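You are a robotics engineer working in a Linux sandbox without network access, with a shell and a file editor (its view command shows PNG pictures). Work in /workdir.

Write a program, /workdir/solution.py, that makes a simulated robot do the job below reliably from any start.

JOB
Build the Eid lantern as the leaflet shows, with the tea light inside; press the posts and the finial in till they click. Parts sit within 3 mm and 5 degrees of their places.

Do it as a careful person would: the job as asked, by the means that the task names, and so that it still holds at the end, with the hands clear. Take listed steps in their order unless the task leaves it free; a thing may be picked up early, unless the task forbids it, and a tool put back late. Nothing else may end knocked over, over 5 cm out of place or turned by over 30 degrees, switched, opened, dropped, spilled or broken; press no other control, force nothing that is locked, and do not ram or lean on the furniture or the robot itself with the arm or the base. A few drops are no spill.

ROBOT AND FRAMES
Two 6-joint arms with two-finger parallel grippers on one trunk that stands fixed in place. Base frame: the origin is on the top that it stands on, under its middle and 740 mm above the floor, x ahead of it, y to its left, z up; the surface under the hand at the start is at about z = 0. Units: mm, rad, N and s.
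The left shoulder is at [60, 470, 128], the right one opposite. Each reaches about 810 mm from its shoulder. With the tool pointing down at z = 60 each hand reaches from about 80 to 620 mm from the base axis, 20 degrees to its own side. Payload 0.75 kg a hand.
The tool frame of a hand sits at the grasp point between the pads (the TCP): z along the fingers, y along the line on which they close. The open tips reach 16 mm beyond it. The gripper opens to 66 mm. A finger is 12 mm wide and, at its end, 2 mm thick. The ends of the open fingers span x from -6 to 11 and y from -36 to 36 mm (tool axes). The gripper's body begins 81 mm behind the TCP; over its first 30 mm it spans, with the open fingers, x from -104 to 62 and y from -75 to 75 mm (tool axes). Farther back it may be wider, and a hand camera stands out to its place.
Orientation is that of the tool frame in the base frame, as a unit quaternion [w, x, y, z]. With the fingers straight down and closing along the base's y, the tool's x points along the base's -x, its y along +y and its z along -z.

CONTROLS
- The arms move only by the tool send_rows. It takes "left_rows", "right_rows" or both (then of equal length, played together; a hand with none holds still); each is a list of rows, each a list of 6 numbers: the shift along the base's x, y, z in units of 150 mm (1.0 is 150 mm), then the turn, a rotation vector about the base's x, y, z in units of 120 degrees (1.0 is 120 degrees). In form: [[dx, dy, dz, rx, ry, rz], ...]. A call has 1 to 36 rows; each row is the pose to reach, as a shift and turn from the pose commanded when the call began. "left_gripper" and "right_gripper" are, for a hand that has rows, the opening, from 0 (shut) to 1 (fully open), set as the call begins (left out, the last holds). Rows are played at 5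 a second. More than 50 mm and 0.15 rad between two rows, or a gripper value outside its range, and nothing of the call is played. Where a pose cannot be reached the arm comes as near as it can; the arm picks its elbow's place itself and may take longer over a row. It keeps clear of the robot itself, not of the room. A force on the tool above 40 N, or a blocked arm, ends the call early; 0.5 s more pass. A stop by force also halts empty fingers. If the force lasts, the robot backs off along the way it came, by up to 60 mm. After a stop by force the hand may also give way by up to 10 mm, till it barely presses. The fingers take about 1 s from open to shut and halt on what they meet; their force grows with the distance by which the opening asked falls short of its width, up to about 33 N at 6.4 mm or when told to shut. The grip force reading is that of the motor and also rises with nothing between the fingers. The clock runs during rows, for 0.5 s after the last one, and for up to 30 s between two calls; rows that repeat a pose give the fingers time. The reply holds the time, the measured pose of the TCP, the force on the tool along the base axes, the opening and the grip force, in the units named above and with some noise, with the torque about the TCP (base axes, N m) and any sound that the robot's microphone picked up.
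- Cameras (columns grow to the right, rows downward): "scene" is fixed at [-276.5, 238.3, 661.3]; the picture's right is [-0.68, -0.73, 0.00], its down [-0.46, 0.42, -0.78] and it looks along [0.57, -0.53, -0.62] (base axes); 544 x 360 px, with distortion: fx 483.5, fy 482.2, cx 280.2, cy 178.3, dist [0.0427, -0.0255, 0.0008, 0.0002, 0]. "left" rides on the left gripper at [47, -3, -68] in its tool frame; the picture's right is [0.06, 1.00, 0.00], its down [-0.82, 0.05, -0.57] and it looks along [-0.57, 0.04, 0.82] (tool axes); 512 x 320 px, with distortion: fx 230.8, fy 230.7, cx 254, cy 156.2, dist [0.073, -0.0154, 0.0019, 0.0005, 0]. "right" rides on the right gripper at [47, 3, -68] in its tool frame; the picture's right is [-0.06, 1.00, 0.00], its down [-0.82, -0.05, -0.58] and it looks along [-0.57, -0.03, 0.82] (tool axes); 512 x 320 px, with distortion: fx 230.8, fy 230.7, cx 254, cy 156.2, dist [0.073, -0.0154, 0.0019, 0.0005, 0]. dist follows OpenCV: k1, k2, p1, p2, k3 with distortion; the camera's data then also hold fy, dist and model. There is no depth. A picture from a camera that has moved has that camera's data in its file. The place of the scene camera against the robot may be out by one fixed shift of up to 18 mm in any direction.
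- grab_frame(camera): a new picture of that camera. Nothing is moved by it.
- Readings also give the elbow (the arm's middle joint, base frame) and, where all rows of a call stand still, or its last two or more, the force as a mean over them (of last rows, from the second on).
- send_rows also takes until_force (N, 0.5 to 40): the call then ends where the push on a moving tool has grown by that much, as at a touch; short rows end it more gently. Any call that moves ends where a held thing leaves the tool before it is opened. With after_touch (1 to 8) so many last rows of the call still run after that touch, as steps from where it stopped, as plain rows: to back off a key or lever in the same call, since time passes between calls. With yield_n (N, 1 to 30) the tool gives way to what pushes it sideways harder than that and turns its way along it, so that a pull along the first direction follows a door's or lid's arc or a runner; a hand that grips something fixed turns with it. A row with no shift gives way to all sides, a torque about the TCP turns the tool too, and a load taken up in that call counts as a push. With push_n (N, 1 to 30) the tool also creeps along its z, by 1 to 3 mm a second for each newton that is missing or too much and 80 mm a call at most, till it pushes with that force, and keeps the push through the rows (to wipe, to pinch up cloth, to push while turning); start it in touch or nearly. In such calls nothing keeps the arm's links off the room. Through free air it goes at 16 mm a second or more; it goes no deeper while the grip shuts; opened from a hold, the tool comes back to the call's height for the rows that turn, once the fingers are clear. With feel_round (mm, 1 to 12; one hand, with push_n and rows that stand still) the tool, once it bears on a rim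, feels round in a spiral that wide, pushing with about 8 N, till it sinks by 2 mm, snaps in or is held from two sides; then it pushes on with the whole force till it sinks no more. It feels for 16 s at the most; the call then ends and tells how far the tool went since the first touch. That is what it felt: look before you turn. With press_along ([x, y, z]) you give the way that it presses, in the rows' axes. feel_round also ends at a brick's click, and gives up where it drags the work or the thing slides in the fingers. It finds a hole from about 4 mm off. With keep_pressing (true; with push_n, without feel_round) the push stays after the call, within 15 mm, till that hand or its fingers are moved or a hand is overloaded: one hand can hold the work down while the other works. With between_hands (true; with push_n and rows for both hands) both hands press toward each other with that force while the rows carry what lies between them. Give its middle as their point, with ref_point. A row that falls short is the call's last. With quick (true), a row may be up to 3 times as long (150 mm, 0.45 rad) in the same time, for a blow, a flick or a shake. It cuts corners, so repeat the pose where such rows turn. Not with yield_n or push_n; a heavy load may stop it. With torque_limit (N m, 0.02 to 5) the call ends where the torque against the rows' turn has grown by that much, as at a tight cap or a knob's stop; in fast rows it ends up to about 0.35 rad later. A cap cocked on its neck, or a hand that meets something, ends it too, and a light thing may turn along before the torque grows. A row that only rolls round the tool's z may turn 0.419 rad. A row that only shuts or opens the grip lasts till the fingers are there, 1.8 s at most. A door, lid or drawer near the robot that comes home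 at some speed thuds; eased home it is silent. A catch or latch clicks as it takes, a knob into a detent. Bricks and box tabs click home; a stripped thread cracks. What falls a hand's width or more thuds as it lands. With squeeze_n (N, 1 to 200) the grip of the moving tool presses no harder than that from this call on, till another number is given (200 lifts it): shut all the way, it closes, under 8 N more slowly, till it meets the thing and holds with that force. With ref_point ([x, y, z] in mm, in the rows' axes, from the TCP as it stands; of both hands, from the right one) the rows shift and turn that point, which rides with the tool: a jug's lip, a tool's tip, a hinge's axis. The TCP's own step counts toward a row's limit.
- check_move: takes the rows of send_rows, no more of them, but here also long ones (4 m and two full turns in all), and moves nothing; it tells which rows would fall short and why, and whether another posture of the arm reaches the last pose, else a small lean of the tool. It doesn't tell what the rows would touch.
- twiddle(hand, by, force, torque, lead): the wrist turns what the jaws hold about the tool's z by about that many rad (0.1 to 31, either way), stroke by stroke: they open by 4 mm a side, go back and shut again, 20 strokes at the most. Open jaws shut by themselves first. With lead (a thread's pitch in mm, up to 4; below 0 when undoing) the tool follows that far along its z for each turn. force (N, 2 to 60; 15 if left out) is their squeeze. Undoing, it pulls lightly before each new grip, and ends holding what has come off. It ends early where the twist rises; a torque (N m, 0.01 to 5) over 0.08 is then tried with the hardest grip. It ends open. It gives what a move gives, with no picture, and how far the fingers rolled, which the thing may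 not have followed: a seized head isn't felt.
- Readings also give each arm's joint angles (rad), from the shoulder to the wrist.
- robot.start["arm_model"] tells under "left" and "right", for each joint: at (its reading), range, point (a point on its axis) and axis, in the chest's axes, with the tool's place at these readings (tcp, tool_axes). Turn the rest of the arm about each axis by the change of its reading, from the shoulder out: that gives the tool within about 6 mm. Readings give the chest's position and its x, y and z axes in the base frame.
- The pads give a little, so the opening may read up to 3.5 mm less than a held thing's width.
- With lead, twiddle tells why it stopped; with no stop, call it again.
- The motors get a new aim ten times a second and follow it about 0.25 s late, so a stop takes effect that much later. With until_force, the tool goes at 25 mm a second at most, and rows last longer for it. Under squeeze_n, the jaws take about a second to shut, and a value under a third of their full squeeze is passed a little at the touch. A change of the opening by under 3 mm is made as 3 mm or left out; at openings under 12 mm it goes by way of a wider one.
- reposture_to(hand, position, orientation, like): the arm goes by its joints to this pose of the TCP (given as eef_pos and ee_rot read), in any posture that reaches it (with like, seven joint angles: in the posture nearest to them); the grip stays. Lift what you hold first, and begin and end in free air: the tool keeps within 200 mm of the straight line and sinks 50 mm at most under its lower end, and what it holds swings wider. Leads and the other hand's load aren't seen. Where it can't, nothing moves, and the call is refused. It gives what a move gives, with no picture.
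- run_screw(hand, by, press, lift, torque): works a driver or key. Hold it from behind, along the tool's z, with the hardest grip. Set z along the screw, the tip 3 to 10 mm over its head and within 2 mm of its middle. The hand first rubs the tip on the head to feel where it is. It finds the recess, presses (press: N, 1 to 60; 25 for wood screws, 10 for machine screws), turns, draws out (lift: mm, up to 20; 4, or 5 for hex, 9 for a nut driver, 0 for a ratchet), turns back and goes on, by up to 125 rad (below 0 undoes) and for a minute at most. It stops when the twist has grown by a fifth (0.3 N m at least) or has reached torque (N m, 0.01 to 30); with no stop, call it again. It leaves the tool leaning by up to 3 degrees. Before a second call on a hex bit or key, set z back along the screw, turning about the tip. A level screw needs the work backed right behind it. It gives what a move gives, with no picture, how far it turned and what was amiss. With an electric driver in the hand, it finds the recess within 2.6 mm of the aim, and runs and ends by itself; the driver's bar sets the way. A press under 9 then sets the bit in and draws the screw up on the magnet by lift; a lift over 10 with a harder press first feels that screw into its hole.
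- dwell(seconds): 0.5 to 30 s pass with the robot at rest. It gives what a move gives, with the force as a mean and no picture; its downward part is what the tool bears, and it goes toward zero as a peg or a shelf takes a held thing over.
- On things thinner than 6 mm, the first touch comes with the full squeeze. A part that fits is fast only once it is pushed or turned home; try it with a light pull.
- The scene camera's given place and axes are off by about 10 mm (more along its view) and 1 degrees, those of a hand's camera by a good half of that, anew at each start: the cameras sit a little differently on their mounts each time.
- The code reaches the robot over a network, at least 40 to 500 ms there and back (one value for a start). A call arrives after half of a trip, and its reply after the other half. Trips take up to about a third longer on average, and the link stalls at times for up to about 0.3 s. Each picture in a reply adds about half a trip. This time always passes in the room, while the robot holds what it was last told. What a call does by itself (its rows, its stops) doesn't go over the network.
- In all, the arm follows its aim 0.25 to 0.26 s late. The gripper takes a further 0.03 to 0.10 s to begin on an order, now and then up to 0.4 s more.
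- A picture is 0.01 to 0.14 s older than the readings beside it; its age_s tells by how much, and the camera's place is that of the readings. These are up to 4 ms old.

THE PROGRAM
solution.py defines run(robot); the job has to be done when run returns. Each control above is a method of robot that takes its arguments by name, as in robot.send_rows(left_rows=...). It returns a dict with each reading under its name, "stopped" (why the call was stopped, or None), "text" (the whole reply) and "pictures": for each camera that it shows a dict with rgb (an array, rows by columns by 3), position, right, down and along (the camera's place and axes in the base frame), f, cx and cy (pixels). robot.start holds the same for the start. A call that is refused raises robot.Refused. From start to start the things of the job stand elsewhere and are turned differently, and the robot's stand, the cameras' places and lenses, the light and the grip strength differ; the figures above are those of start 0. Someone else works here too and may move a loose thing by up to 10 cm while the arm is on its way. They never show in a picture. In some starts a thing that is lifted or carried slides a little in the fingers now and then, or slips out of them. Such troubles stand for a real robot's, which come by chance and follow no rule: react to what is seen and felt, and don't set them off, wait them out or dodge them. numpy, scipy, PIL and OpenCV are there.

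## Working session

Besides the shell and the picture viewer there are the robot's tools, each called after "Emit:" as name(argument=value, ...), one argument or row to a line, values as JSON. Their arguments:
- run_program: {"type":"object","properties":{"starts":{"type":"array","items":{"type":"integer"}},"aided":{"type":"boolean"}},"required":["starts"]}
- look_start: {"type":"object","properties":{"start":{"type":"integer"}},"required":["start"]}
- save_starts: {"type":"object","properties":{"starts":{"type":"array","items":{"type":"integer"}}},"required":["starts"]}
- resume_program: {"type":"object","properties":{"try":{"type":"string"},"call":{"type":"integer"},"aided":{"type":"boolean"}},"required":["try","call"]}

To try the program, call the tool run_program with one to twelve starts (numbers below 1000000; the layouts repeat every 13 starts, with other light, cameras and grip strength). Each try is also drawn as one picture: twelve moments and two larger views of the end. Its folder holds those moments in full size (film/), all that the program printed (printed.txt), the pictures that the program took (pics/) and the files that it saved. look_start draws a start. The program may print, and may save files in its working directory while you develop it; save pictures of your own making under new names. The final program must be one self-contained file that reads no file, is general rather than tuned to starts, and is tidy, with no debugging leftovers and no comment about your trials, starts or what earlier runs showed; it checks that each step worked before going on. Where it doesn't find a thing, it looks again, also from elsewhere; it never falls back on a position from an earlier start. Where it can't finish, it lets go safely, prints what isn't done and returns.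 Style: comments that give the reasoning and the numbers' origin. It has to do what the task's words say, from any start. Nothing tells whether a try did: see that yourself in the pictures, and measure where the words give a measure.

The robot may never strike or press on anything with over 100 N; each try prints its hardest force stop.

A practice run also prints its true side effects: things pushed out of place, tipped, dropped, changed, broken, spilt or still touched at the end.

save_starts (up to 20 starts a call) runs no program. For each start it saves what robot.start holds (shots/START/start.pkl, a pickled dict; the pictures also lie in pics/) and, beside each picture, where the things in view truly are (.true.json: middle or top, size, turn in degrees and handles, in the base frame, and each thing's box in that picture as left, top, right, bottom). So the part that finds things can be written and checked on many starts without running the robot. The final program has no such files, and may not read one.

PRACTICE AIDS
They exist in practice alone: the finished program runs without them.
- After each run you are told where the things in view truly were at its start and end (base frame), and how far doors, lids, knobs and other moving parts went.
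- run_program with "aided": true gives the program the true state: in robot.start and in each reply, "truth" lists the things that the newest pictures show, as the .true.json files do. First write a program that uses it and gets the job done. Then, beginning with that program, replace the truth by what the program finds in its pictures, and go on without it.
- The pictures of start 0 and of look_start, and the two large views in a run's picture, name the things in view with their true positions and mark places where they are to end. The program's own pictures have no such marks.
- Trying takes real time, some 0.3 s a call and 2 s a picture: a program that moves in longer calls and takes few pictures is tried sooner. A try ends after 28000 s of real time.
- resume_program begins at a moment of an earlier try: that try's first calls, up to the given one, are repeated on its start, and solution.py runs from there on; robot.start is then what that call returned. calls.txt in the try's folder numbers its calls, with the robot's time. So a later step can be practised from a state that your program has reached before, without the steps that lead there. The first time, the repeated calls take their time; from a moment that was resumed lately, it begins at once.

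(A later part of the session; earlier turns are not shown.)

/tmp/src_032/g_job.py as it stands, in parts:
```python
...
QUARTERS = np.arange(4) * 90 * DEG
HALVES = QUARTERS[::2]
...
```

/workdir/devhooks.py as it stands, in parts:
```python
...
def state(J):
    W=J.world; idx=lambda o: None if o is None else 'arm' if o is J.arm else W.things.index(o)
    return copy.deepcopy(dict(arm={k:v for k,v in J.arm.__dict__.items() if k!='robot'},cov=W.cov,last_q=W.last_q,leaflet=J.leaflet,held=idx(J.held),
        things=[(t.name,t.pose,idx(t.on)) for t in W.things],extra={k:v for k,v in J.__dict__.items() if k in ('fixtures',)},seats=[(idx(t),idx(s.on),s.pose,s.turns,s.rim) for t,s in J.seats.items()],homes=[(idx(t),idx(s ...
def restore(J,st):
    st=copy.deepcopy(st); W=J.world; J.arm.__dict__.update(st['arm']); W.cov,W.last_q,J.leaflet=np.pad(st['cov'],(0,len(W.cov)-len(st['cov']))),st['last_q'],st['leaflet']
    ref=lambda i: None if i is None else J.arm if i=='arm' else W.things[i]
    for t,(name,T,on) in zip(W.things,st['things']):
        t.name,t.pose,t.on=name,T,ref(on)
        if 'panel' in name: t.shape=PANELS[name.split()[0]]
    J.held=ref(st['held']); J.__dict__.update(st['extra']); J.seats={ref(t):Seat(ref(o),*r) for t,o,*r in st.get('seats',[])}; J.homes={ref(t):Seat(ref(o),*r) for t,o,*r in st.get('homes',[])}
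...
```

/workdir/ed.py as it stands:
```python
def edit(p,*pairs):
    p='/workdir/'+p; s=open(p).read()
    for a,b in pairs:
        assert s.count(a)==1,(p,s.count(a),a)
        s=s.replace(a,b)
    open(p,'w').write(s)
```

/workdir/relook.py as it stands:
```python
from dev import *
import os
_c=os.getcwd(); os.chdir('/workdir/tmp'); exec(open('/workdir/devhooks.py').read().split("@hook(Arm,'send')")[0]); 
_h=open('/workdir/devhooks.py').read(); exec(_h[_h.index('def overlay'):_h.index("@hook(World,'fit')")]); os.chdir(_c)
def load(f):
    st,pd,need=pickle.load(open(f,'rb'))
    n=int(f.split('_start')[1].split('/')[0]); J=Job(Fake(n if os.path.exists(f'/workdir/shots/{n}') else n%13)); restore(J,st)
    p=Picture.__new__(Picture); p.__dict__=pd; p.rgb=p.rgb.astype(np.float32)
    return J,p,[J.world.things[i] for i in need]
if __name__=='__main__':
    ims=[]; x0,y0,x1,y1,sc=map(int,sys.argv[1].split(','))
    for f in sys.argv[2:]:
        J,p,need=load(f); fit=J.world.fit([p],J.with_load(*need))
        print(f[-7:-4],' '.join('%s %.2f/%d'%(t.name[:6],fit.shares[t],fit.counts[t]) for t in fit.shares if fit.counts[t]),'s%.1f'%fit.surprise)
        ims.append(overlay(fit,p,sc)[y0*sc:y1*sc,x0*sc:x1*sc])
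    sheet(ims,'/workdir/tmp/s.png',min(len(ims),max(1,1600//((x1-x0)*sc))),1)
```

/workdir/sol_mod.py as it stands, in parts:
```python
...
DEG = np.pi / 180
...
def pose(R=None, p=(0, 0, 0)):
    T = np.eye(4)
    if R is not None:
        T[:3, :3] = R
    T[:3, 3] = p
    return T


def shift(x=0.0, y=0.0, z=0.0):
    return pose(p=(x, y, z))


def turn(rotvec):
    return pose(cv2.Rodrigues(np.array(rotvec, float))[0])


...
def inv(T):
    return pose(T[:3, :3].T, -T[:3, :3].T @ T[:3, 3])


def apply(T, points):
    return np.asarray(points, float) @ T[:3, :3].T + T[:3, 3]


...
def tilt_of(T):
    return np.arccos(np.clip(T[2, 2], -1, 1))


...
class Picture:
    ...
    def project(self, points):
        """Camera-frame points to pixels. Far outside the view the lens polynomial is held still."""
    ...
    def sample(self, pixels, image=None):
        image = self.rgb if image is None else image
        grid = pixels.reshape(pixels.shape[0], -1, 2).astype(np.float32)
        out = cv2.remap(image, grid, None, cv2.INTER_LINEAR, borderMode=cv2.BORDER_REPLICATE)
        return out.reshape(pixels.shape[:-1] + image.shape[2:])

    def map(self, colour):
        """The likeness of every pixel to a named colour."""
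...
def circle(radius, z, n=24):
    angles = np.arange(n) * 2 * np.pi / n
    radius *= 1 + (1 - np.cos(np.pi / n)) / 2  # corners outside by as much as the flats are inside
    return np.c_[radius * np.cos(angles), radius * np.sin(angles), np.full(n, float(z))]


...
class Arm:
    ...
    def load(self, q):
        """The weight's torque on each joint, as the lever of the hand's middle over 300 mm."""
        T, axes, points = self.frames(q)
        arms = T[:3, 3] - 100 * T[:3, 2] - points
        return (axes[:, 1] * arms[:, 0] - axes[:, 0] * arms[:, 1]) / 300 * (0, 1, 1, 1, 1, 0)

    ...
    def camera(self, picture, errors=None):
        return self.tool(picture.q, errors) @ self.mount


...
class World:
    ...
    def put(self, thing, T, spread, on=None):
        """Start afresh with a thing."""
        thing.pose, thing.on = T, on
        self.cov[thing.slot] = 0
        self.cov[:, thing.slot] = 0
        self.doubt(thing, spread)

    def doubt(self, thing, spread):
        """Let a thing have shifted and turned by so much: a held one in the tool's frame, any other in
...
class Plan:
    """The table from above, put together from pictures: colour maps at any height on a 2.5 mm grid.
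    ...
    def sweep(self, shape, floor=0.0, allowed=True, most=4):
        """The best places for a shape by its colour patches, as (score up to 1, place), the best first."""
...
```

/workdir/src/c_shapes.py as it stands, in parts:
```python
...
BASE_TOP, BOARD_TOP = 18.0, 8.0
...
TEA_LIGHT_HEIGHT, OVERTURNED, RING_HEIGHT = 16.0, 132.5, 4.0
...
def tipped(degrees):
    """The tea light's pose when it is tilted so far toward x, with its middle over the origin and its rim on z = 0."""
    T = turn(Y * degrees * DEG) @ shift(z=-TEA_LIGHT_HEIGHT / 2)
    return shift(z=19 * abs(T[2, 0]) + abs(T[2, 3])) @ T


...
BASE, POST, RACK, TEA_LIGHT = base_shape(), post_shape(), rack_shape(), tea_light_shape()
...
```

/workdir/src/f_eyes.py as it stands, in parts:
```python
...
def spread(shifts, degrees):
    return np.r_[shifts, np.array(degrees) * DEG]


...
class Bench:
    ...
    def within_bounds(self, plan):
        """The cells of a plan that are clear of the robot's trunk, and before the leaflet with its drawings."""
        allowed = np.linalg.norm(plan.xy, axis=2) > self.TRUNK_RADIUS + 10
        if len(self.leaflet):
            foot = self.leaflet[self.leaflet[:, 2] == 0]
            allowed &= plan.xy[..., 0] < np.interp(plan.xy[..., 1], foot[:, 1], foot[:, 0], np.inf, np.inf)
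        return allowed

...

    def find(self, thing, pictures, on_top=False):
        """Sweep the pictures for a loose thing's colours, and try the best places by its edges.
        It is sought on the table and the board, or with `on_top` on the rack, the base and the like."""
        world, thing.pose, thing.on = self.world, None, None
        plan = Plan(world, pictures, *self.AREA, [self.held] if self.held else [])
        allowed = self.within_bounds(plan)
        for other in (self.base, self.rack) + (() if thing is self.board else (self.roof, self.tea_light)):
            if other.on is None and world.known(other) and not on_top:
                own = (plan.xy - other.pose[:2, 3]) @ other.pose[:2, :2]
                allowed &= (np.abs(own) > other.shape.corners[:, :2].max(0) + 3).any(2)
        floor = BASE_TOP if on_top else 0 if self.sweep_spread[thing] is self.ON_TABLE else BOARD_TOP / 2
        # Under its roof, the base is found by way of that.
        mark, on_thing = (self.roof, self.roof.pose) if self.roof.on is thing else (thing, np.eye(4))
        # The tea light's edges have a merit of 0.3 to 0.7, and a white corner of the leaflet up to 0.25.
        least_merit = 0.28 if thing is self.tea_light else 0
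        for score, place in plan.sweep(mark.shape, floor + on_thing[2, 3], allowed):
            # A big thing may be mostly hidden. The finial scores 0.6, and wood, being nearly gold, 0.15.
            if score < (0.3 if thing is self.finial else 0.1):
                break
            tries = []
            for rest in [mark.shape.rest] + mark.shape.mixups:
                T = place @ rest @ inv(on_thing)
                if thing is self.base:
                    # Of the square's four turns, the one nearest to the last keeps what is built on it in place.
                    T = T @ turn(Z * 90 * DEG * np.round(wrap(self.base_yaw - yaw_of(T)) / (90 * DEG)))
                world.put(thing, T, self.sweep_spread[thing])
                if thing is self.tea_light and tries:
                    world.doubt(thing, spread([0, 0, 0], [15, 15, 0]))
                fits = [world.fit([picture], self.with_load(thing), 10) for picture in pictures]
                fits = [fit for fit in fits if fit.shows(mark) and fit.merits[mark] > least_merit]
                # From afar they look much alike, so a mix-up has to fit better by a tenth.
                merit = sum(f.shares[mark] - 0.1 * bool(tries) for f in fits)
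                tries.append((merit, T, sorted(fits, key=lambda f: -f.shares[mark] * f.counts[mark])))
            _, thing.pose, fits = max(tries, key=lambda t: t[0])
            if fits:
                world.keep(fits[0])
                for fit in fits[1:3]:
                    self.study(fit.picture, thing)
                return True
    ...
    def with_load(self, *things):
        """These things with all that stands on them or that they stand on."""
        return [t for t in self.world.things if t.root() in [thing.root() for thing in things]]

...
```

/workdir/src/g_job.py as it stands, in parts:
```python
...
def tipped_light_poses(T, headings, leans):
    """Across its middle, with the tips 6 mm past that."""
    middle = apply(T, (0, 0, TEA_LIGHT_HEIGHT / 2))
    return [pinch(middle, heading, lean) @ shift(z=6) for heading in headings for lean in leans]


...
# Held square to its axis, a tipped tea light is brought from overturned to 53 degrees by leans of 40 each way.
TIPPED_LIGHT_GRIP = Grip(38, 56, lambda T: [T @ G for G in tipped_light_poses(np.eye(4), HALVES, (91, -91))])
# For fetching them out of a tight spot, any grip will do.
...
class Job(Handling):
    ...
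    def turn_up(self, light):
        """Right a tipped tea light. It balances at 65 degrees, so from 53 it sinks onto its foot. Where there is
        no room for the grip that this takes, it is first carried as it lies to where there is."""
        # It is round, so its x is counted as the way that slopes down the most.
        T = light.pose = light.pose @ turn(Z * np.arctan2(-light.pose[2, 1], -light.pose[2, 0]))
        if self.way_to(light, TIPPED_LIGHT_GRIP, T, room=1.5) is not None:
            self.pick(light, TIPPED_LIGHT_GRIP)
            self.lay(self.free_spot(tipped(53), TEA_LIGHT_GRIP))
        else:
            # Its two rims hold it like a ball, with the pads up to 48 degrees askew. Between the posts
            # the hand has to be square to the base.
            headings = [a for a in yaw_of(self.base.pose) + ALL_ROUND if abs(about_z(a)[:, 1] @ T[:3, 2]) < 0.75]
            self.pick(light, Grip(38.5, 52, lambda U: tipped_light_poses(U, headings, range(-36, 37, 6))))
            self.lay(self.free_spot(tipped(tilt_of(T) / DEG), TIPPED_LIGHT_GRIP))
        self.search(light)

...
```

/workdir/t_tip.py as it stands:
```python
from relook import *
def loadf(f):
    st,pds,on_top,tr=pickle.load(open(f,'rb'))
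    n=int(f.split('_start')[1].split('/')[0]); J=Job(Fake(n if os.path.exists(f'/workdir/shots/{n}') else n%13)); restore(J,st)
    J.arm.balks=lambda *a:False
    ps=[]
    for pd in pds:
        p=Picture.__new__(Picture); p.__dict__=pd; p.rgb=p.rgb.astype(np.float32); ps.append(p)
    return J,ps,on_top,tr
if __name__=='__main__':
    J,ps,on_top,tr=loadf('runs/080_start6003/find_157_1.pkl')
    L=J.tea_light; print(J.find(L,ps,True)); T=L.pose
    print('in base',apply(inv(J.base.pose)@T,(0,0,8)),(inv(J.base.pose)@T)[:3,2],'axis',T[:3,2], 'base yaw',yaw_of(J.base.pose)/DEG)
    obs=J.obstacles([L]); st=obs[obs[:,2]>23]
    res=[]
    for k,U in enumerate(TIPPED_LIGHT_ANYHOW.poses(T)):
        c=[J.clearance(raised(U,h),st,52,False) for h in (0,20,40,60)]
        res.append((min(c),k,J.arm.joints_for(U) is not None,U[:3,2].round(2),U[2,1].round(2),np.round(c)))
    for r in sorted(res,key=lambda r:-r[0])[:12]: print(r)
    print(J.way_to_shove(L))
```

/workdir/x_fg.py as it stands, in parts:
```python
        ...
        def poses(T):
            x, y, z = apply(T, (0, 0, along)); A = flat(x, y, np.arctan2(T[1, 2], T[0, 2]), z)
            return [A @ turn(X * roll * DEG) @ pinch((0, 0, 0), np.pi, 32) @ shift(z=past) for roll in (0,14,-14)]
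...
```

Emit:
run_program(
  starts=[16,17,19,20],
  aided=true,
)

```text
start 16: the program ran to its end; ended at 108 s after 58 calls; force stops 0; side effects: none; picture: runs/083_start16/film.png
truly, at the start (base frame, mm): lantern base middle [425.0, -204.0, 11.0], turned 83.0 degrees; green lantern panel middle [356.0, 36.0, 57.0], turned -66.0 degrees; purple lantern panel middle [325.0, 22.0, 57.0], turned -66.0 degrees; purple lantern panel middle [263.0, -6.0, 57.0], turned -66.0 degrees; green lantern panel middle [294.0, 8.0, 57.0], turned -66.0 degrees; battery tea light middle [200.0, -519.0, 18.0], turned -153.0 degrees; lantern roof middle [191.0, -316.0, 37.0], turned -117.0 degrees; lantern post middle [155.0, -24.0, 65.0], turned -66.0 degrees; lantern post middle [178.0, -75.0, 65.0], turned -66.0 degrees; lantern post middle [205.0, -1.0, 65.0], turned -66.0 degrees; lantern post middle [228.0, -52.0, 65.0], turned -66.0 degrees; crescent finial middle [311.0, -223.0, 9.0], turned -28.0 degrees; lantern parts board middle [289.0, -397.0, 10.0], turned -93.0 degrees; green t-shirt middle [304.0, 208.0, 23.0], its own corners (two of the hem, then the upper outer ends) [[215.0, 188.0, 2.0], [285.0, 129.0, 15.0], [359.0, 120.0, 11.0], [269.0, 309.0, 1.0]], the middle of its top edge [411.0, 175.0, 14.0], 24% lying open; lantern leaflet middle [619.0, -220.0, 133.0], turned -90.0 degrees; lantern parts rack middle [253.0, -10.0, 11.0], turned -66.0 degrees
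truly, at the end (base frame, mm): lantern base middle [425.0, -204.0, 11.0], turned 83.0 degrees; green lantern panel middle [356.0, 36.0, 57.0], turned -66.0 degrees; purple lantern panel middle [325.0, 22.0, 57.0], turned -66.0 degrees; purple lantern panel middle [263.0, -6.0, 57.0], turned -66.0 degrees; green lantern panel middle [294.0, 8.0, 57.0], turned -66.0 degrees; battery tea light middle [266.0, -157.0, 18.0], turned 79.0 degrees; lantern roof middle [191.0, -316.0, 37.0], turned -117.0 degrees; lantern post middle [155.0, -24.0, 65.0], turned -66.0 degrees; lantern post middle [178.0, -75.0, 65.0], turned -66.0 degrees; lantern post middle [205.0, -1.0, 65.0], turned -66.0 degrees; lantern post middle [228.0, -52.0, 65.0], turned -66.0 degrees; crescent finial middle [311.0, -223.0, 9.0], turned -28.0 degrees; green t-shirt middle [304.0, 208.0, 23.0], its own corners (two of the hem, then the upper outer ends) [[215.0, 188.0, 2.0], [285.0, 129.0, 15.0], [359.0, 120.0, 11.0], [269.0, 309.0, 1.0]], the middle of its top edge [411.0, 175.0, 14.0], 24% lying open; lantern parts board middle [289.0, -397.0, 10.0], turned -93.0 degrees; lantern parts rack middle [253.0, -10.0, 11.0], turned -66.0 degrees; lantern leaflet middle [619.0, -220.0, 133.0], turned -90.0 degrees
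FAILED Trouble('the hand finds no way to take the tea light')

start 17: the program ran to its end; ended at 211 s after 111 calls; force stops 0; side effects: none; picture: runs/083_start17/film.png
truly, at the start (base frame, mm): lantern base middle [281.0, -191.0, 11.0], turned 177.0 degrees; green lantern panel middle [462.0, -46.0, 57.0], turned -96.0 degrees; purple lantern panel middle [428.0, -43.0, 57.0], turned -96.0 degrees; purple lantern panel middle [360.0, -36.0, 57.0], turned -96.0 degrees; green lantern panel middle [394.0, -40.0, 57.0], turned -96.0 degrees; battery tea light middle [349.0, -537.0, 18.0], turned -109.0 degrees; lantern roof middle [376.0, -325.0, 39.0], turned -88.0 degrees; lantern post middle [258.0, 2.0, 65.0], turned -96.0 degrees; lantern post middle [252.0, -54.0, 65.0], turned -96.0 degrees; lantern post middle [312.0, -4.0, 65.0], turned -96.0 degrees; lantern post middle [307.0, -59.0, 65.0], turned -96.0 degrees; crescent finial middle [203.0, -482.0, 9.0], turned 40.0 degrees; lantern parts board middle [325.0, -405.0, 10.0], turned -90.0 degrees; green t-shirt middle [304.0, 208.0, 23.0], its own corners (two of the hem, then the upper outer ends) [[215.0, 188.0, 2.0], [285.0, 129.0, 15.0], [359.0, 120.0, 11.0], [269.0, 309.0, 1.0]], the middle of its top edge [411.0, 175.0, 14.0], 24% lying open; lantern leaflet middle [612.0, -211.0, 133.0], turned -92.0 degrees; lantern parts rack middle [349.0, -35.0, 11.0], turned -96.0 degrees
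truly, at the end (base frame, mm): lantern base middle [281.0, -191.0, 11.0], turned 177.0 degrees; green lantern panel middle [462.0, -46.0, 57.0], turned -96.0 degrees; purple lantern panel middle [428.0, -43.0, 57.0], turned -96.0 degrees; purple lantern panel middle [360.0, -36.0, 57.0], turned -96.0 degrees; green lantern panel middle [394.0, -40.0, 57.0], turned -96.0 degrees; battery tea light middle [168.0, -130.0, 13.0], turned -161.0 degrees; lantern roof middle [376.0, -325.0, 39.0], turned -88.0 degrees; lantern post middle [258.0, 2.0, 65.0], turned -96.0 degrees; lantern post middle [252.0, -54.0, 65.0], turned -96.0 degrees; lantern post middle [312.0, -4.0, 65.0], turned -96.0 degrees; lantern post middle [307.0, -59.0, 65.0], turned -96.0 degrees; crescent finial middle [203.0, -482.0, 9.0], turned 40.0 degrees; green t-shirt middle [304.0, 208.0, 23.0], its own corners (two of the hem, then the upper outer ends) [[215.0, 188.0, 2.0], [285.0, 129.0, 15.0], [359.0, 120.0, 11.0], [269.0, 309.0, 1.0]], the middle of its top edge [411.0, 175.0, 14.0], 24% lying open; lantern parts board middle [325.0, -405.0, 10.0], turned -90.0 degrees; lantern parts rack middle [349.0, -35.0, 11.0], turned -96.0 degrees

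start 19: the program ran to its end; ended at 241 s after 242 calls; force stops 0; side effects: none; picture: runs/083_start19/film.png
truly, at the start (base frame, mm): lantern base middle [338.0, -187.0, 11.0], turned -96.0 degrees; green lantern panel middle [402.0, 19.0, 57.0], turned -95.0 degrees; purple lantern panel middle [368.0, 22.0, 57.0], turned -95.0 degrees; purple lantern panel middle [300.0, 28.0, 57.0], turned -95.0 degrees; green lantern panel middle [334.0, 25.0, 57.0], turned -95.0 degrees; battery tea light middle [145.0, -158.0, 18.0], turned 165.0 degrees; lantern roof middle [319.0, -487.0, 37.0], turned -119.0 degrees; lantern post middle [198.0, 65.0, 65.0], turned -95.0 degrees; lantern post middle [193.0, 10.0, 65.0], turned -95.0 degrees; lantern post middle [252.0, 60.0, 65.0], turned -95.0 degrees; lantern post middle [247.0, 5.0, 65.0], turned -95.0 degrees; crescent finial middle [353.0, -373.0, 17.0], turned -174.0 degrees; lantern parts board middle [280.0, -383.0, 10.0], turned -113.0 degrees; lantern leaflet middle [587.0, -236.0, 133.0], turned -90.0 degrees; green t-shirt middle [304.0, 258.0, 23.0], its own corners (two of the hem, then the upper outer ends) [[215.0, 238.0, 2.0], [285.0, 179.0, 15.0], [359.0, 170.0, 11.0], [269.0, 359.0, 1.0]], the middle of its top edge [411.0, 225.0, 14.0], 24% lying open
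truly, at the end (base frame, mm): lantern base middle [338.0, -187.0, 11.0], turned -96.0 degrees; green lantern panel middle [402.0, 19.0, 57.0], turned -95.0 degrees; purple lantern panel middle [368.0, 22.0, 57.0], turned -95.0 degrees; purple lantern panel middle [300.0, 28.0, 57.0], turned -95.0 degrees; green lantern panel middle [334.0, 25.0, 57.0], turned -95.0 degrees; battery tea light middle [163.0, -163.0, 13.0], turned -89.0 degrees; lantern roof middle [319.0, -487.0, 37.0], turned -119.0 degrees; lantern post middle [198.0, 65.0, 65.0], turned -95.0 degrees; lantern post middle [193.0, 10.0, 65.0], turned -95.0 degrees; lantern post middle [252.0, 60.0, 65.0], turned -95.0 degrees; lantern post middle [247.0, 5.0, 65.0], turned -95.0 degrees; crescent finial middle [353.0, -373.0, 17.0], turned -174.0 degrees; green t-shirt middle [304.0, 258.0, 23.0], its own corners (two of the hem, then the upper outer ends) [[215.0, 238.0, 2.0], [285.0, 179.0, 15.0], [359.0, 170.0, 11.0], [269.0, 359.0, 1.0]], the middle of its top edge [411.0, 225.0, 14.0], 24% lying open; lantern parts board middle [280.0, -383.0, 10.0], turned -113.0 degrees

start 20: the program ran to its end; ended at 180 s after 113 calls; force stops 0; side effects: none; picture: runs/083_start20/film.png
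truly, at the start (base frame, mm): lantern base middle [372.0, -252.0, 11.0], turned 140.0 degrees; green lantern panel middle [381.0, -18.0, 57.0], turned -94.0 degrees; purple lantern panel middle [347.0, -16.0, 57.0], turned -94.0 degrees; purple lantern panel middle [279.0, -11.0, 57.0], turned -94.0 degrees; green lantern panel middle [313.0, -13.0, 57.0], turned -94.0 degrees; battery tea light middle [127.0, -339.0, 18.0], turned 2.0 degrees; lantern roof middle [384.0, -474.0, 39.0], turned 73.0 degrees; lantern post middle [175.0, 24.0, 65.0], turned -94.0 degrees; lantern post middle [172.0, -32.0, 65.0], turned -94.0 degrees; lantern post middle [230.0, 20.0, 65.0], turned -94.0 degrees; lantern post middle [226.0, -36.0, 65.0], turned -94.0 degrees; crescent finial middle [233.0, -281.0, 9.0], turned -175.0 degrees; lantern parts rack middle [268.0, -10.0, 11.0], turned -94.0 degrees; lantern parts board middle [313.0, -444.0, 10.0], turned -92.0 degrees; green t-shirt middle [304.0, 208.0, 23.0], its own corners (two of the hem, then the upper outer ends) [[215.0, 188.0, 2.0], [285.0, 129.0, 15.0], [359.0, 120.0, 11.0], [269.0, 309.0, 1.0]], the middle of its top edge [411.0, 175.0, 14.0], 24% lying open; lantern leaflet middle [584.0, -268.0, 133.0], turned -91.0 degrees
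truly, at the end (base frame, mm): lantern base middle [372.0, -252.0, 11.0], turned 140.0 degrees; green lantern panel middle [381.0, -18.0, 57.0], turned -94.0 degrees; purple lantern panel middle [347.0, -16.0, 57.0], turned -94.0 degrees; purple lantern panel middle [279.0, -11.0, 57.0], turned -94.0 degrees; green lantern panel middle [313.0, -13.0, 57.0], turned -94.0 degrees; battery tea light middle [210.0, -183.0, 13.0], turned -6.0 degrees; lantern roof middle [384.0, -474.0, 39.0], turned 73.0 degrees; lantern post middle [175.0, 24.0, 65.0], turned -94.0 degrees; lantern post middle [172.0, -32.0, 65.0], turned -94.0 degrees; lantern post middle [230.0, 20.0, 65.0], turned -94.0 degrees; lantern post middle [226.0, -36.0, 65.0], turned -94.0 degrees; crescent finial middle [233.0, -281.0, 9.0], turned -175.0 degrees; green t-shirt middle [304.0, 208.0, 23.0], its own corners (two of the hem, then the upper outer ends) [[215.0, 188.0, 2.0], [285.0, 129.0, 15.0], [359.0, 120.0, 11.0], [269.0, 309.0, 1.0]], the middle of its top edge [411.0, 175.0, 14.0], 24% lying open; lantern parts board middle [313.0, -444.0, 10.0], turned -92.0 degrees; lantern leaflet middle [584.0, -268.0, 133.0], turned -91.0 degrees; lantern parts rack middle [268.0, -10.0, 11.0], turned -94.0 degrees
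```

```bash
cd /workdir && grep -h "!! tour" runs/083_start*/log.txt; cat > t_tip2.py <<'E'
from t_tip import *
from multiprocessing import Pool
def one(f):
    J,ps,_,tr=loadf(f); L=J.tea_light; W=J.world; out=[]
    if not tr: return []
    c,yaw,tilt=tr[0]
    for n,p in enumerate(ps):
        L.pose=None
        plan=Plan(W,[p],*J.AREA,[]); allowed=J.within_bounds(plan)
        on_base=c[2]>28 and tilt>60
        floor=BASE_TOP if on_base else 4
        for score,place in plan.sweep(TEA_LIGHT,floor,allowed):
            if score<0.1: break
            true=np.linalg.norm(place[:2,3]-c[:2])<32
            r=[]
            for k,rest in enumerate([np.eye(4)]+TEA_LIGHT.mixups):
                W.put(L,place@rest,J.sweep_spread[L])
                if k: W.doubt(L,spread([0,0,0],[15,15,0]))
                fit=W.fit([p],[L],10); T=fit.poses[L]
                r.append((fit.shares[L],fit.merits[L],fit.counts[L],tilt_of(T)/DEG,np.arctan2(T[1,2],T[0,2])/DEG,fit.surprise,*apply(T,(0,0,18))))
            out.append((f,n,true,tilt,yaw,score,np.array(r),np.array(c)))
    return out
if __name__=='__main__':
    F=sorted(glob.glob('runs/08[1-3]*/tour*.pkl'))+['runs/080_start6003/find_%s.pkl'%k for k in ('147_0','156_1','157_1')]+sorted(glob.glob('runs/081_start[023]/find_013_0.pkl'))
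    with Pool(2) as P: R=sum(P.map(one,F,1),[])
    pickle.dump(R,open('/tmp/tip.pkl','wb')); print(len(F),len(R))
E
time python3 t_tip2.py; cat > /tmp/an.py <<'E'
import pickle,numpy as np
R=pickle.load(open('/tmp/tip.pkl','rb'))
for name,sel in (('upright',lambda r:r[2] and r[3]<10),('side',lambda r:r[2] and 80<r[3]<100),('over',lambda r:r[2] and r[3]>120),('false',lambda r:not r[2])):
    S=[r for r in R if sel(r)]; print('==',name,len(S))
    rows=[]
    for f,n,true,tilt,yaw,score,r,c in S:
        k=1+np.argmax(r[1:,1]*(r[1:,2]>=12))
        rows.append((score,*r[0,:3],*r[k,:4]))
    rows=np.array(rows); np.set_printoptions(precision=2,suppress=True,linewidth=150)
    print('   score  up:share merit n | tipped: share merit n tilt')
    print(np.percentile(rows,[0,10,25,50,75,90,100],axis=0))
E
python3 /tmp/an.py
```

```text
!! tour side [ 262.27 -157.93   20.31] 90.0 [([266.0, -157.0, 18.0], 79.0, 92)]
!! tour side [ 172.07 -167.73   20.31] 90.0 [([169.0, -147.0, 18.0], -163.0, 92)]
!! tour over [ 171.59 -145.92   24.84] 130.0 [([168.0, -130.0, 13.0], -161.0, 132)]
!! tour side [ 162.27 -242.07   20.31] 90.0 [([179.0, -236.0, 18.0], 97.0, 92)]
!! tour over [ 173.06 -154.69   24.84] 130.0 [([163.0, -163.0, 13.0], -89.0, 132)]
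!! tour side [ 182.27 -137.93   20.31] 90.0 [([200.0, -139.0, 18.0], 74.0, 92)]
!! tour over [ 210.   -173.87   24.84] 130.0 [([210.0, -183.0, 13.0], -6.0, 132)]
15 604
== upright 8
   score  up:share merit n | tipped: share merit n tilt
[[  0.29   0.83   0.32  24.     0.5    0.21  16.   133.28]
 [  0.33   0.85   0.33  25.4    0.74   0.31  21.6  133.5 ]
 [  0.39   0.89   0.38  32.75   0.87   0.39  25.5  135.67]
 [  0.44   0.92   0.45  39.     0.96   0.4   32.5  143.08]
 [  0.52   0.98   0.5   47.25   0.98   0.43  34.5  147.89]
 [  0.53   1.     0.51  48.6    1.     0.48  42.3  154.04]
 [  0.54   1.     0.53  50.     1.     0.58  57.   164.74]]
== side 37
   score  up:share merit n | tipped: share merit n tilt
[[  0.23   0.16   0.05  11.     0.11   0.05  15.    77.37]
 [  0.26   0.18   0.07  39.2    0.41   0.17  44.8   86.6 ]
 [  0.28   0.23   0.08  49.     0.66   0.29  48.    90.47]
 [  0.31   0.28   0.1   50.     0.76   0.37  51.    93.18]
 [  0.36   0.32   0.11  55.     0.88   0.42  56.    98.37]
 [  0.4    0.38   0.14  91.8    0.96   0.45  89.2  139.26]
 [  0.43   0.91   0.33 122.     0.98   0.54 139.   142.26]]
== over 33
   score  up:share merit n | tipped: share merit n tilt
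[[  0.23   0.13   0.05  29.     0.62   0.25  24.    91.9 ]
 [  0.31   0.21   0.08  47.4    0.72   0.3   41.   128.24]
 [  0.35   0.3    0.1   50.     0.79   0.36  43.   128.63]
 [  0.39   0.43   0.17  50.     0.85   0.4   48.   130.4 ]
 [  0.45   0.53   0.22  59.     0.9    0.46  50.   131.95]
 [  0.54   0.55   0.27 102.2    0.93   0.51 105.   132.9 ]
 [  0.58   0.61   0.33 137.     0.94   0.61 133.   133.53]]
== false 526
   score  up:share merit n | tipped: share merit n tilt
[[  0.17   0.     0.     0.     0.     0.     0.    52.91]
 [  0.21   0.     0.     0.     0.     0.     0.    68.17]
 [  0.21   0.     0.     7.     0.05   0.03  13.    87.19]
 [  0.23   0.2    0.07  37.     0.32   0.14  28.    92.51]
 [  0.26   0.31   0.11  50.     0.46   0.21  48.   127.44]
 [  0.29   0.41   0.14  53.     0.52   0.27  52.   133.19]
 [  0.44   1.     0.41 129.     0.85   0.58 118.   159.39]]
real	3m52.154s
user	7m31.624s
sys	0m1.040s
```

```bash
cd /workdir && cat > t_tip3.py <<'E'
from t_tip import *
R=pickle.load(open('/tmp/tip.pkl','rb')); cache={}; rows=[]
for f,n,true,tilt,yaw,score,r,c in R:
    if f not in cache: cache={f:loadf(f)}
    J,ps,_,tr=cache[f]; p=ps[n]
    k=1+np.argmax(r[1:,0]*(r[1:,2]>=12))
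    sh,me,cnt,t,y,su,*pos=r[k]
    T=shift(*pos)@turn(Z*y*DEG)@turn(Y*t*DEG)@shift(z=-18)
    seen=inv(J.arm.camera(p))@T
    body,ring=apply(seen,circle(12,8)),apply(seen,(0,0,8))+circle(28,0)
    i,o=(p.sample(p.project(q)[None],p.map('white')).mean() for q in (body,ring))
    rows.append((true,tilt,score,sh,me,cnt,t,i,o,*r[0,:3],*pos,n))
A=np.array(rows); pickle.dump(A,open('/tmp/tipA.pkl','wb'))
ok=A[:,5]>=12
for name,sel in (('side',(A[:,0]>0)&(A[:,1]>80)&(A[:,1]<100)),('over',(A[:,0]>0)&(A[:,1]>120)),('false',(A[:,0]==0))):
    S=A[sel&ok&(A[:,3]>0.5)]; print(name,len(S),'share merit n tilt in out diff'); print(np.percentile(np.c_[S[:,3:9],S[:,7]-S[:,8]],[0,10,25,50,75,90,100],axis=0))
F=A[(A[:,0]==0)&ok&(A[:,3]>0.55)]; print(F[np.argsort(-F[:,3])][:14,[2,3,4,5,6,7,8,12,13,14]])
F=A[(A[:,0]==0)&(A[:,9]>0.5)&(A[:,10]>0.28)&(A[:,11]>=12)]; print('false upright',F[:,[2,9,10,11,12,13]])
F=A[(A[:,0]>0)&(A[:,1]>60)&(A[:,9]>0.5)&(A[:,10]>0.25)]; print('tipped as upright',F[:,[1,3,4,5,6,9,10,11]])
E
python3 t_tip3.py
```

```text
side 33 share merit n tilt in out diff
[[  0.58   0.22  15.    77.37   0.34   0.     0.34]
 [  0.66   0.26  43.6   85.12   0.5    0.     0.49]
 [  0.73   0.31  48.    89.51   0.61   0.     0.6 ]
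 [  0.78   0.37  50.    92.64   0.69   0.01   0.68]
 [  0.9    0.42  56.    93.58   0.72   0.01   0.72]
 [  0.96   0.45  60.2   97.92   0.73   0.03   0.73]
 [  0.98   0.47  76.   102.13   0.84   0.18   0.83]]
over 33 share merit n tilt in out diff
[[  0.62   0.24  24.   125.51   0.44   0.     0.36]
 [  0.76   0.3   41.   128.35   0.5    0.01   0.41]
 [  0.81   0.36  43.   128.89   0.53   0.01   0.51]
 [  0.86   0.4   48.   130.4    0.6    0.01   0.59]
 [  0.9    0.44  50.   131.95   0.7    0.02   0.69]
 [  0.93   0.47 105.   132.85   0.74   0.1    0.73]
 [  0.95   0.57 133.   133.53   0.77   0.13   0.76]]
false 113 share merit n tilt in out diff
[[  0.51   0.13  12.    54.67   0.     0.    -0.17]
 [  0.52   0.16  13.    62.38   0.42   0.1    0.11]
 [  0.54   0.18  20.    69.52   0.58   0.21   0.24]
 [  0.58   0.22  38.   101.59   0.63   0.31   0.31]
 [  0.65   0.28  43.   139.86   0.68   0.36   0.38]
 [  0.75   0.31  49.   148.92   0.71   0.42   0.47]
 [  0.86   0.58  65.   158.89   0.79   0.52   0.61]]
[[   0.26    0.86    0.37   14.     88.03    0.62    0.15  533.97  -18.51   28.16]
 [   0.23    0.85    0.58   13.    136.58    0.69    0.43  520.54 -179.57   14.37]
 [   0.25    0.83    0.28   12.    151.31    0.58    0.34  518.88 -266.37   18.82]
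 [   0.27    0.82    0.39   17.     83.2     0.3     0.    501.12  -86.74   26.87]
 [   0.27    0.81    0.26   16.    142.1     0.47    0.45  534.36 -116.55   19.91]
 [   0.24    0.8     0.35   40.     63.84    0.58    0.27  536.37 -376.86   30.03]
 [   0.35    0.77    0.3    35.     59.61    0.71    0.2   545.49 -151.81   30.88]
 [   0.22    0.77    0.3    47.     66.73    0.66    0.42  497.36 -286.84   30.44]
 [   0.24    0.75    0.25   12.     72.27    0.54    0.24  516.53 -404.21   30.67]
 [   0.25    0.75    0.3    12.     86.4     0.58    0.45  517.74 -176.2    28.33]
 [   0.25    0.75    0.26   12.    144.27    0.64    0.38  519.34 -268.14   20.11]
 [   0.29    0.75    0.28   16.    146.42    0.66    0.52  533.09  -69.41   19.04]
 [   0.21    0.75    0.35   20.    108.68    0.42    0.12  522.92  -92.89   17.92]
 [   0.22    0.74    0.28   42.     61.85    0.42    0.32  521.77 -278.9    28.94]]
false upright [[  0.27   0.62   0.29  16.   501.12 -86.74]]
tipped as upright [[ 92.     0.94   0.47  16.    92.96   0.91   0.33  11.  ]
 [132.     0.95   0.43  42.   131.67   0.54   0.28  50.  ]
 [132.     0.89   0.47  37.   125.51   0.53   0.33  51.  ]
 [132.     0.81   0.43  63.   128.34   0.53   0.27  79.  ]
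 [132.     0.93   0.51  42.   129.82   0.53   0.3   51.  ]
 [132.     0.9    0.57  39.   125.94   0.61   0.3   49.  ]]
```

```bash
cd /workdir && python3 - <<'E'
from ed import edit
edit('src/c_shapes.py',
('''    """The tea light's pose when it is tilted so far toward x, with its middle over the origin and its rim on z = 0."""
    T = turn(Y * degrees * DEG) @ shift(z=-TEA_LIGHT_HEIGHT / 2)
    return shift(z=19 * abs(T[2, 0]) + abs(T[2, 3])) @ T
''','''    """The tea light's pose when it is tilted so far about x, with its middle over the origin and its rim on z = 0."""
    T = turn(X * degrees * DEG) @ shift(z=-TEA_LIGHT_HEIGHT / 2)
    return shift(z=19 * T[2, 1] + abs(T[2, 3])) @ T
'''))
edit('src/f_eyes.py',
('''                if thing is self.tea_light and tries:
                    world.doubt(thing, spread([0, 0, 0], [15, 15, 0]))
                fits = [world.fit([picture], self.with_load(thing), 10) for picture in pictures]
                fits = [fit for fit in fits if fit.shows(mark) and fit.merits[mark] > least_merit]
''','''                is_tipped = thing is self.tea_light and bool(tries)
                if is_tipped:
                    world.doubt(thing, spread([0, 0, 0], [3, 15, 0]))
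                fits = [world.fit([picture], self.with_load(thing), 10) for picture in pictures]
                fits = [fit for fit in fits if fit.shows(mark) and fit.merits[mark] > least_merit
                        and (not is_tipped or self.stands_out(fit))]
'''),
('''            for rest in [mark.shape.rest] + mark.shape.mixups:
''','''            for rest in [mark.shape.rest] + mixups:
'''),
('''        for score, place in plan.sweep(mark.shape, floor + on_thing[2, 3], allowed):
''','''        # It can only have tipped over once it has been lifted.
        mixups = [] if thing is self.tea_light and thing not in self.homes else mark.shape.mixups
        for score, place in plan.sweep(mark.shape, floor + on_thing[2, 3], allowed):
'''),
('''    def find(self, thing, pictures, on_top=False):
''','''    def stands_out(self, fit):
        """Among the tea light's many tipped poses, one also fits a drawing on the leaflet. So most of it has to
        show, and be white against a ring round it, which is 0.2 to 0.5 white on the leaflet and else under 0.15."""
        light, picture = self.tea_light, fit.picture
        seen = inv(self.arm.camera(picture)) @ fit.poses[light]
        body, ring = (picture.sample(picture.project(points)[None], picture.map("white")).mean()
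                      for points in (apply(seen, circle(12, 8)), apply(seen, (0, 0, 8)) + circle(28, 0)))
        return fit.counts[light] > 30 and fit.shares[light] > 0.7 and body > 0.4 and ring < 0.15

    def find(self, thing, pictures, on_top=False):
'''))
edit('src/g_job.py',
('''        # It is round, so its x is counted as the way that slopes down the most.
        T = light.pose = light.pose @ turn(Z * np.arctan2(-light.pose[2, 1], -light.pose[2, 0]))
''','''        # It is round, so its x is counted as level.
        T = light.pose = light.pose @ turn(Z * np.arctan2(-light.pose[2, 0], light.pose[2, 1]))
'''),
('tipped_light_poses(np.eye(4), HALVES, (91, -91))','tipped_light_poses(np.eye(4), QUARTERS[1::2], (91, -91))'))
E
cat > t_tip4.py <<'E'
from t_tip import *
from multiprocessing import Pool
def one(f):
    J,ps,_,tr=loadf(f); L=J.tea_light; out=[]
    if not tr: return []
    c,yaw,tilt=tr[0]; st=state(J)
    for n,p in enumerate(ps):
        restore(J,st); J.homes[L]=None; t=time.process_time()
        ok=J.find(L,[p]) or J.find(L,[p],True); t=time.process_time()-t
        if ok:
            T=L.pose; out.append((f[5:],n,tilt,tilt_of(T)/DEG,np.linalg.norm(apply(T,(0,0,18))[:2]-c[:2]),apply(T,(0,0,18))[2]-c[2],t))
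        else: out.append((f[5:],n,tilt,None,None,None,t))
    return out
if __name__=='__main__':
    F=sorted(glob.glob('runs/08[1-3]*/tour*.pkl'))+['runs/080_start6003/find_%s.pkl'%k for k in ('147_0','156_1','157_1')]+sorted(glob.glob('runs/081_start[01234]/find_013_0.pkl'))
    with Pool(2) as P: R=P.map(one,F,1)
    for r in R:
        if r: print('%-28s'%r[0][0],r[0][2],' '.join('-' if x[3] is None else '%.0f/%.0f'%(x[3],x[4])+('!' if abs(x[3]-x[2])>15 or x[4]>25 else '') for x in r),'%.0fs'%max(x[6] for x in r))
E
time python3 t_tip4.py
```

```text
081_start2/tour.pkl          0 0/7 - - 1/9 - 0/8 0/5 0/5 - - 6s
081_start3/tour.pkl          0 1/9 - - - - - 0/11 0/13 - - 8s
081_start4/tour.pkl          0 - - - - - - - - - - 8s
082_start15/tour_over.pkl    132 133/5 - 131/6 129/6 - - 131/7 128/9 - 129/6 - 131/6 132/7 8s
082_start15/tour_side.pkl    92 - 90/6 - - 93/6 - 94/9 92/4 91/6 - 92/5 91/11 90/6 8s
083_start16/tour_side.pkl    92 - 94/16 92/16 86/18 - 93/19 92/16 - - - - - 91/18 8s
083_start17/tour_over.pkl    132 129/1 - 129/2 128/2 - - 131/3 - - 129/2 - 130/1 130/2 5s
083_start17/tour_side.pkl    92 - - 84/1 92/3 - - 89/2 - - - - 90/2 90/2 9s
083_start19/tour_over.pkl    132 - - 131/5 129/7 - - - - - - - 131/5 132/4 6s
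083_start19/tour_side.pkl    92 - - 93/6 - - - - - - - - 92/5 93/6 10s
083_start20/tour_over.pkl    132 133/3 133/2 130/2 131/2 - - 133/3 - - - - 130/3 131/5 8s
083_start20/tour_side.pkl    92 - - 93/2 - - - 97/1 - - 0/312! - 93/4 90/3 9s
080_start6003/find_147_0.pkl 133 129/4 5s
080_start6003/find_156_1.pkl 133 - 130/3 8s
080_start6003/find_157_1.pkl 133 130/3 4s
real	5m32.987s
user	10m23.419s
sys	0m1.050s
```

```bash
cd /workdir && ls && cat build.sh && wc -l src/*.py && cat x_t1.py x_tip.py x_all.py
```

```text
__pycache__
build.sh
dev.py
devhooks.py
ed.py
ev.sh
geofit.py
kin.py
layouts.py
m_base.py
m_common.py
m_finger.py
m_joint.py
m_joint2.py
m_joint3.py
m_joint4.py
m_kin.py
m_lag.py
m_rack.py
m_roof.py
mc.py
mc2.py
pics
pix.py
plot.py
relook.py
res.sh
runs
selfcol.py
selfcol2.py
selfcol3.py
sheet.py
shots
slides.py
sol_mod.py
solution.py
src
start0
t1.py
t10.py
t11.py
t12.py
t13.py
t14.py
t15.py
t16.py
t17.py
t2.py
t3.py
t4.py
t5.py
t6.py
t7.py
t8.py
t9.py
t_click.py
t_cover.py
t_d.py
t_dir.py
t_err.py
t_f2.py
t_f3.py
t_f4.py
t_f5.py
t_fall.py
t_fin.py
t_fin2.py
t_find.py
t_fs.py
t_guard.py
t_j6.py
t_lean.py
t_mount.py
t_mount2.py
t_mount3.py
t_near.py
t_near2.py
t_near3.py
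t_near4.py
t_p.py
t_p2.py
t_rim.py
t_rim2.py
t_rough.py
t_sh.py
t_sl.py
t_stand.py
t_stand2.py
t_tip.py
t_tip2.py
t_tip3.py
t_tip4.py
t_tl.py
t_tl2.py
t_up.py
t_wall.py
t_wall2.py
t_wall3.py
t_wall4.py
tmp
x_all.py
x_ask.py
x_check.py
x_drop.py
x_fall.py
x_fallen.py
x_fg.py
x_fin.py
x_joint.py
x_only.py
x_pan.py
x_pdrop.py
x_pdrop2.py
x_pfall.py
x_pop.py
x_posts.py
x_press.py
x_res.py
x_roof.py
x_roof2.py
x_room.py
x_room2.py
x_routes.py
x_survey.py
x_t.py
x_t1.py
x_t2.py
x_t3.py
x_tea.py
x_tip.py
#!/bin/bash
# build.sh [experiment file]: with a file, a development build; without, the final program
cd /workdir
if [ -n "$1" ]; then cat src/*.py devhooks.py "$@" > solution.py; else cat src/*.py > solution.py; fi
python3 -m py_compile solution.py && wc -l solution.py
    89 src/a_head.py
   368 src/b_vision.py
   163 src/c_shapes.py
   325 src/d_arm.py
   202 src/e_world.py
   409 src/f_eyes.py
   699 src/g_job.py
  2255 total
RESUME,CALL,FIRST='/workdir/runs/079_start6003/look_146.pkl',146,6
def prelude(J):
    arm=J.arm; arm._take(J.robot.start)
    J.search(J.tea_light); J.to_do=[J.tea_light]
@hook(Bench,'find')
def _(old,s,thing,pictures,on_top=False):
    st=state(s) if thing is s.tea_light else None
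    t=time.process_time(); r=old(s,thing,pictures,on_top); t=time.process_time()-t
    if thing is s.tea_light:
        tr=[(t['centre'],t['yaw'],t['tilt']) for t in s.robot.truth or [] if 'tea' in t['name']]
        ps=[]
        for p in pictures:
            p=copy.copy(p); p._maps={}; p.rgb=p.rgb.astype(np.float16); ps.append(p.__dict__)
        pickle.dump((st,ps,on_top,tr),open('find_%03d_%d.pkl'%(s.robot.n,on_top),'wb'))
        log('   !! find',on_top,r,'' if not r else '%s tilt %.0f'%(apply(thing.pose,(0,0,18)),tilt_of(thing.pose)/DEG),'true',tr,'%.1fs'%t)
    return r
CP=[-1]
@hook(Job,'__init__')
def _(old,s,robot):
    old(s,robot); DEV['job']=s
@hook(Job,'plan')
def _(old,s):
    old(s); checkpoint(s,'survey')
@hook(Job,'do')
def _(old,s,*a):
    CP[0]+=1
    try: old(s,*a)
    except Exception:
        log(traceback.format_exc()); checkpoint(s,'fail'); raise
    checkpoint(s,'%02d'%CP[0])
@hook(Job,'survey')
def _(old,s):
    try: old(s)
    except Exception:
        log(traceback.format_exc()); raise
final_run=run
def run(robot):
    if 'RESUME' not in globals(): return final_run(Rec(robot))
    J=begin(robot,RESUME); J.robot.n=CALL; CP[0]=FIRST-1
    J.to_do=list(J.seats)[max(FIRST-2,0):]
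    try:
        globals().get('prelude',lambda J:0)(J)
        if FIRST<2: CP[0]=-1; J.make_room()
        J.assemble(); print('built')
    except Exception as e:
        log(traceback.format_exc()); print('FAILED',repr(e))
    J.withdraw()
```

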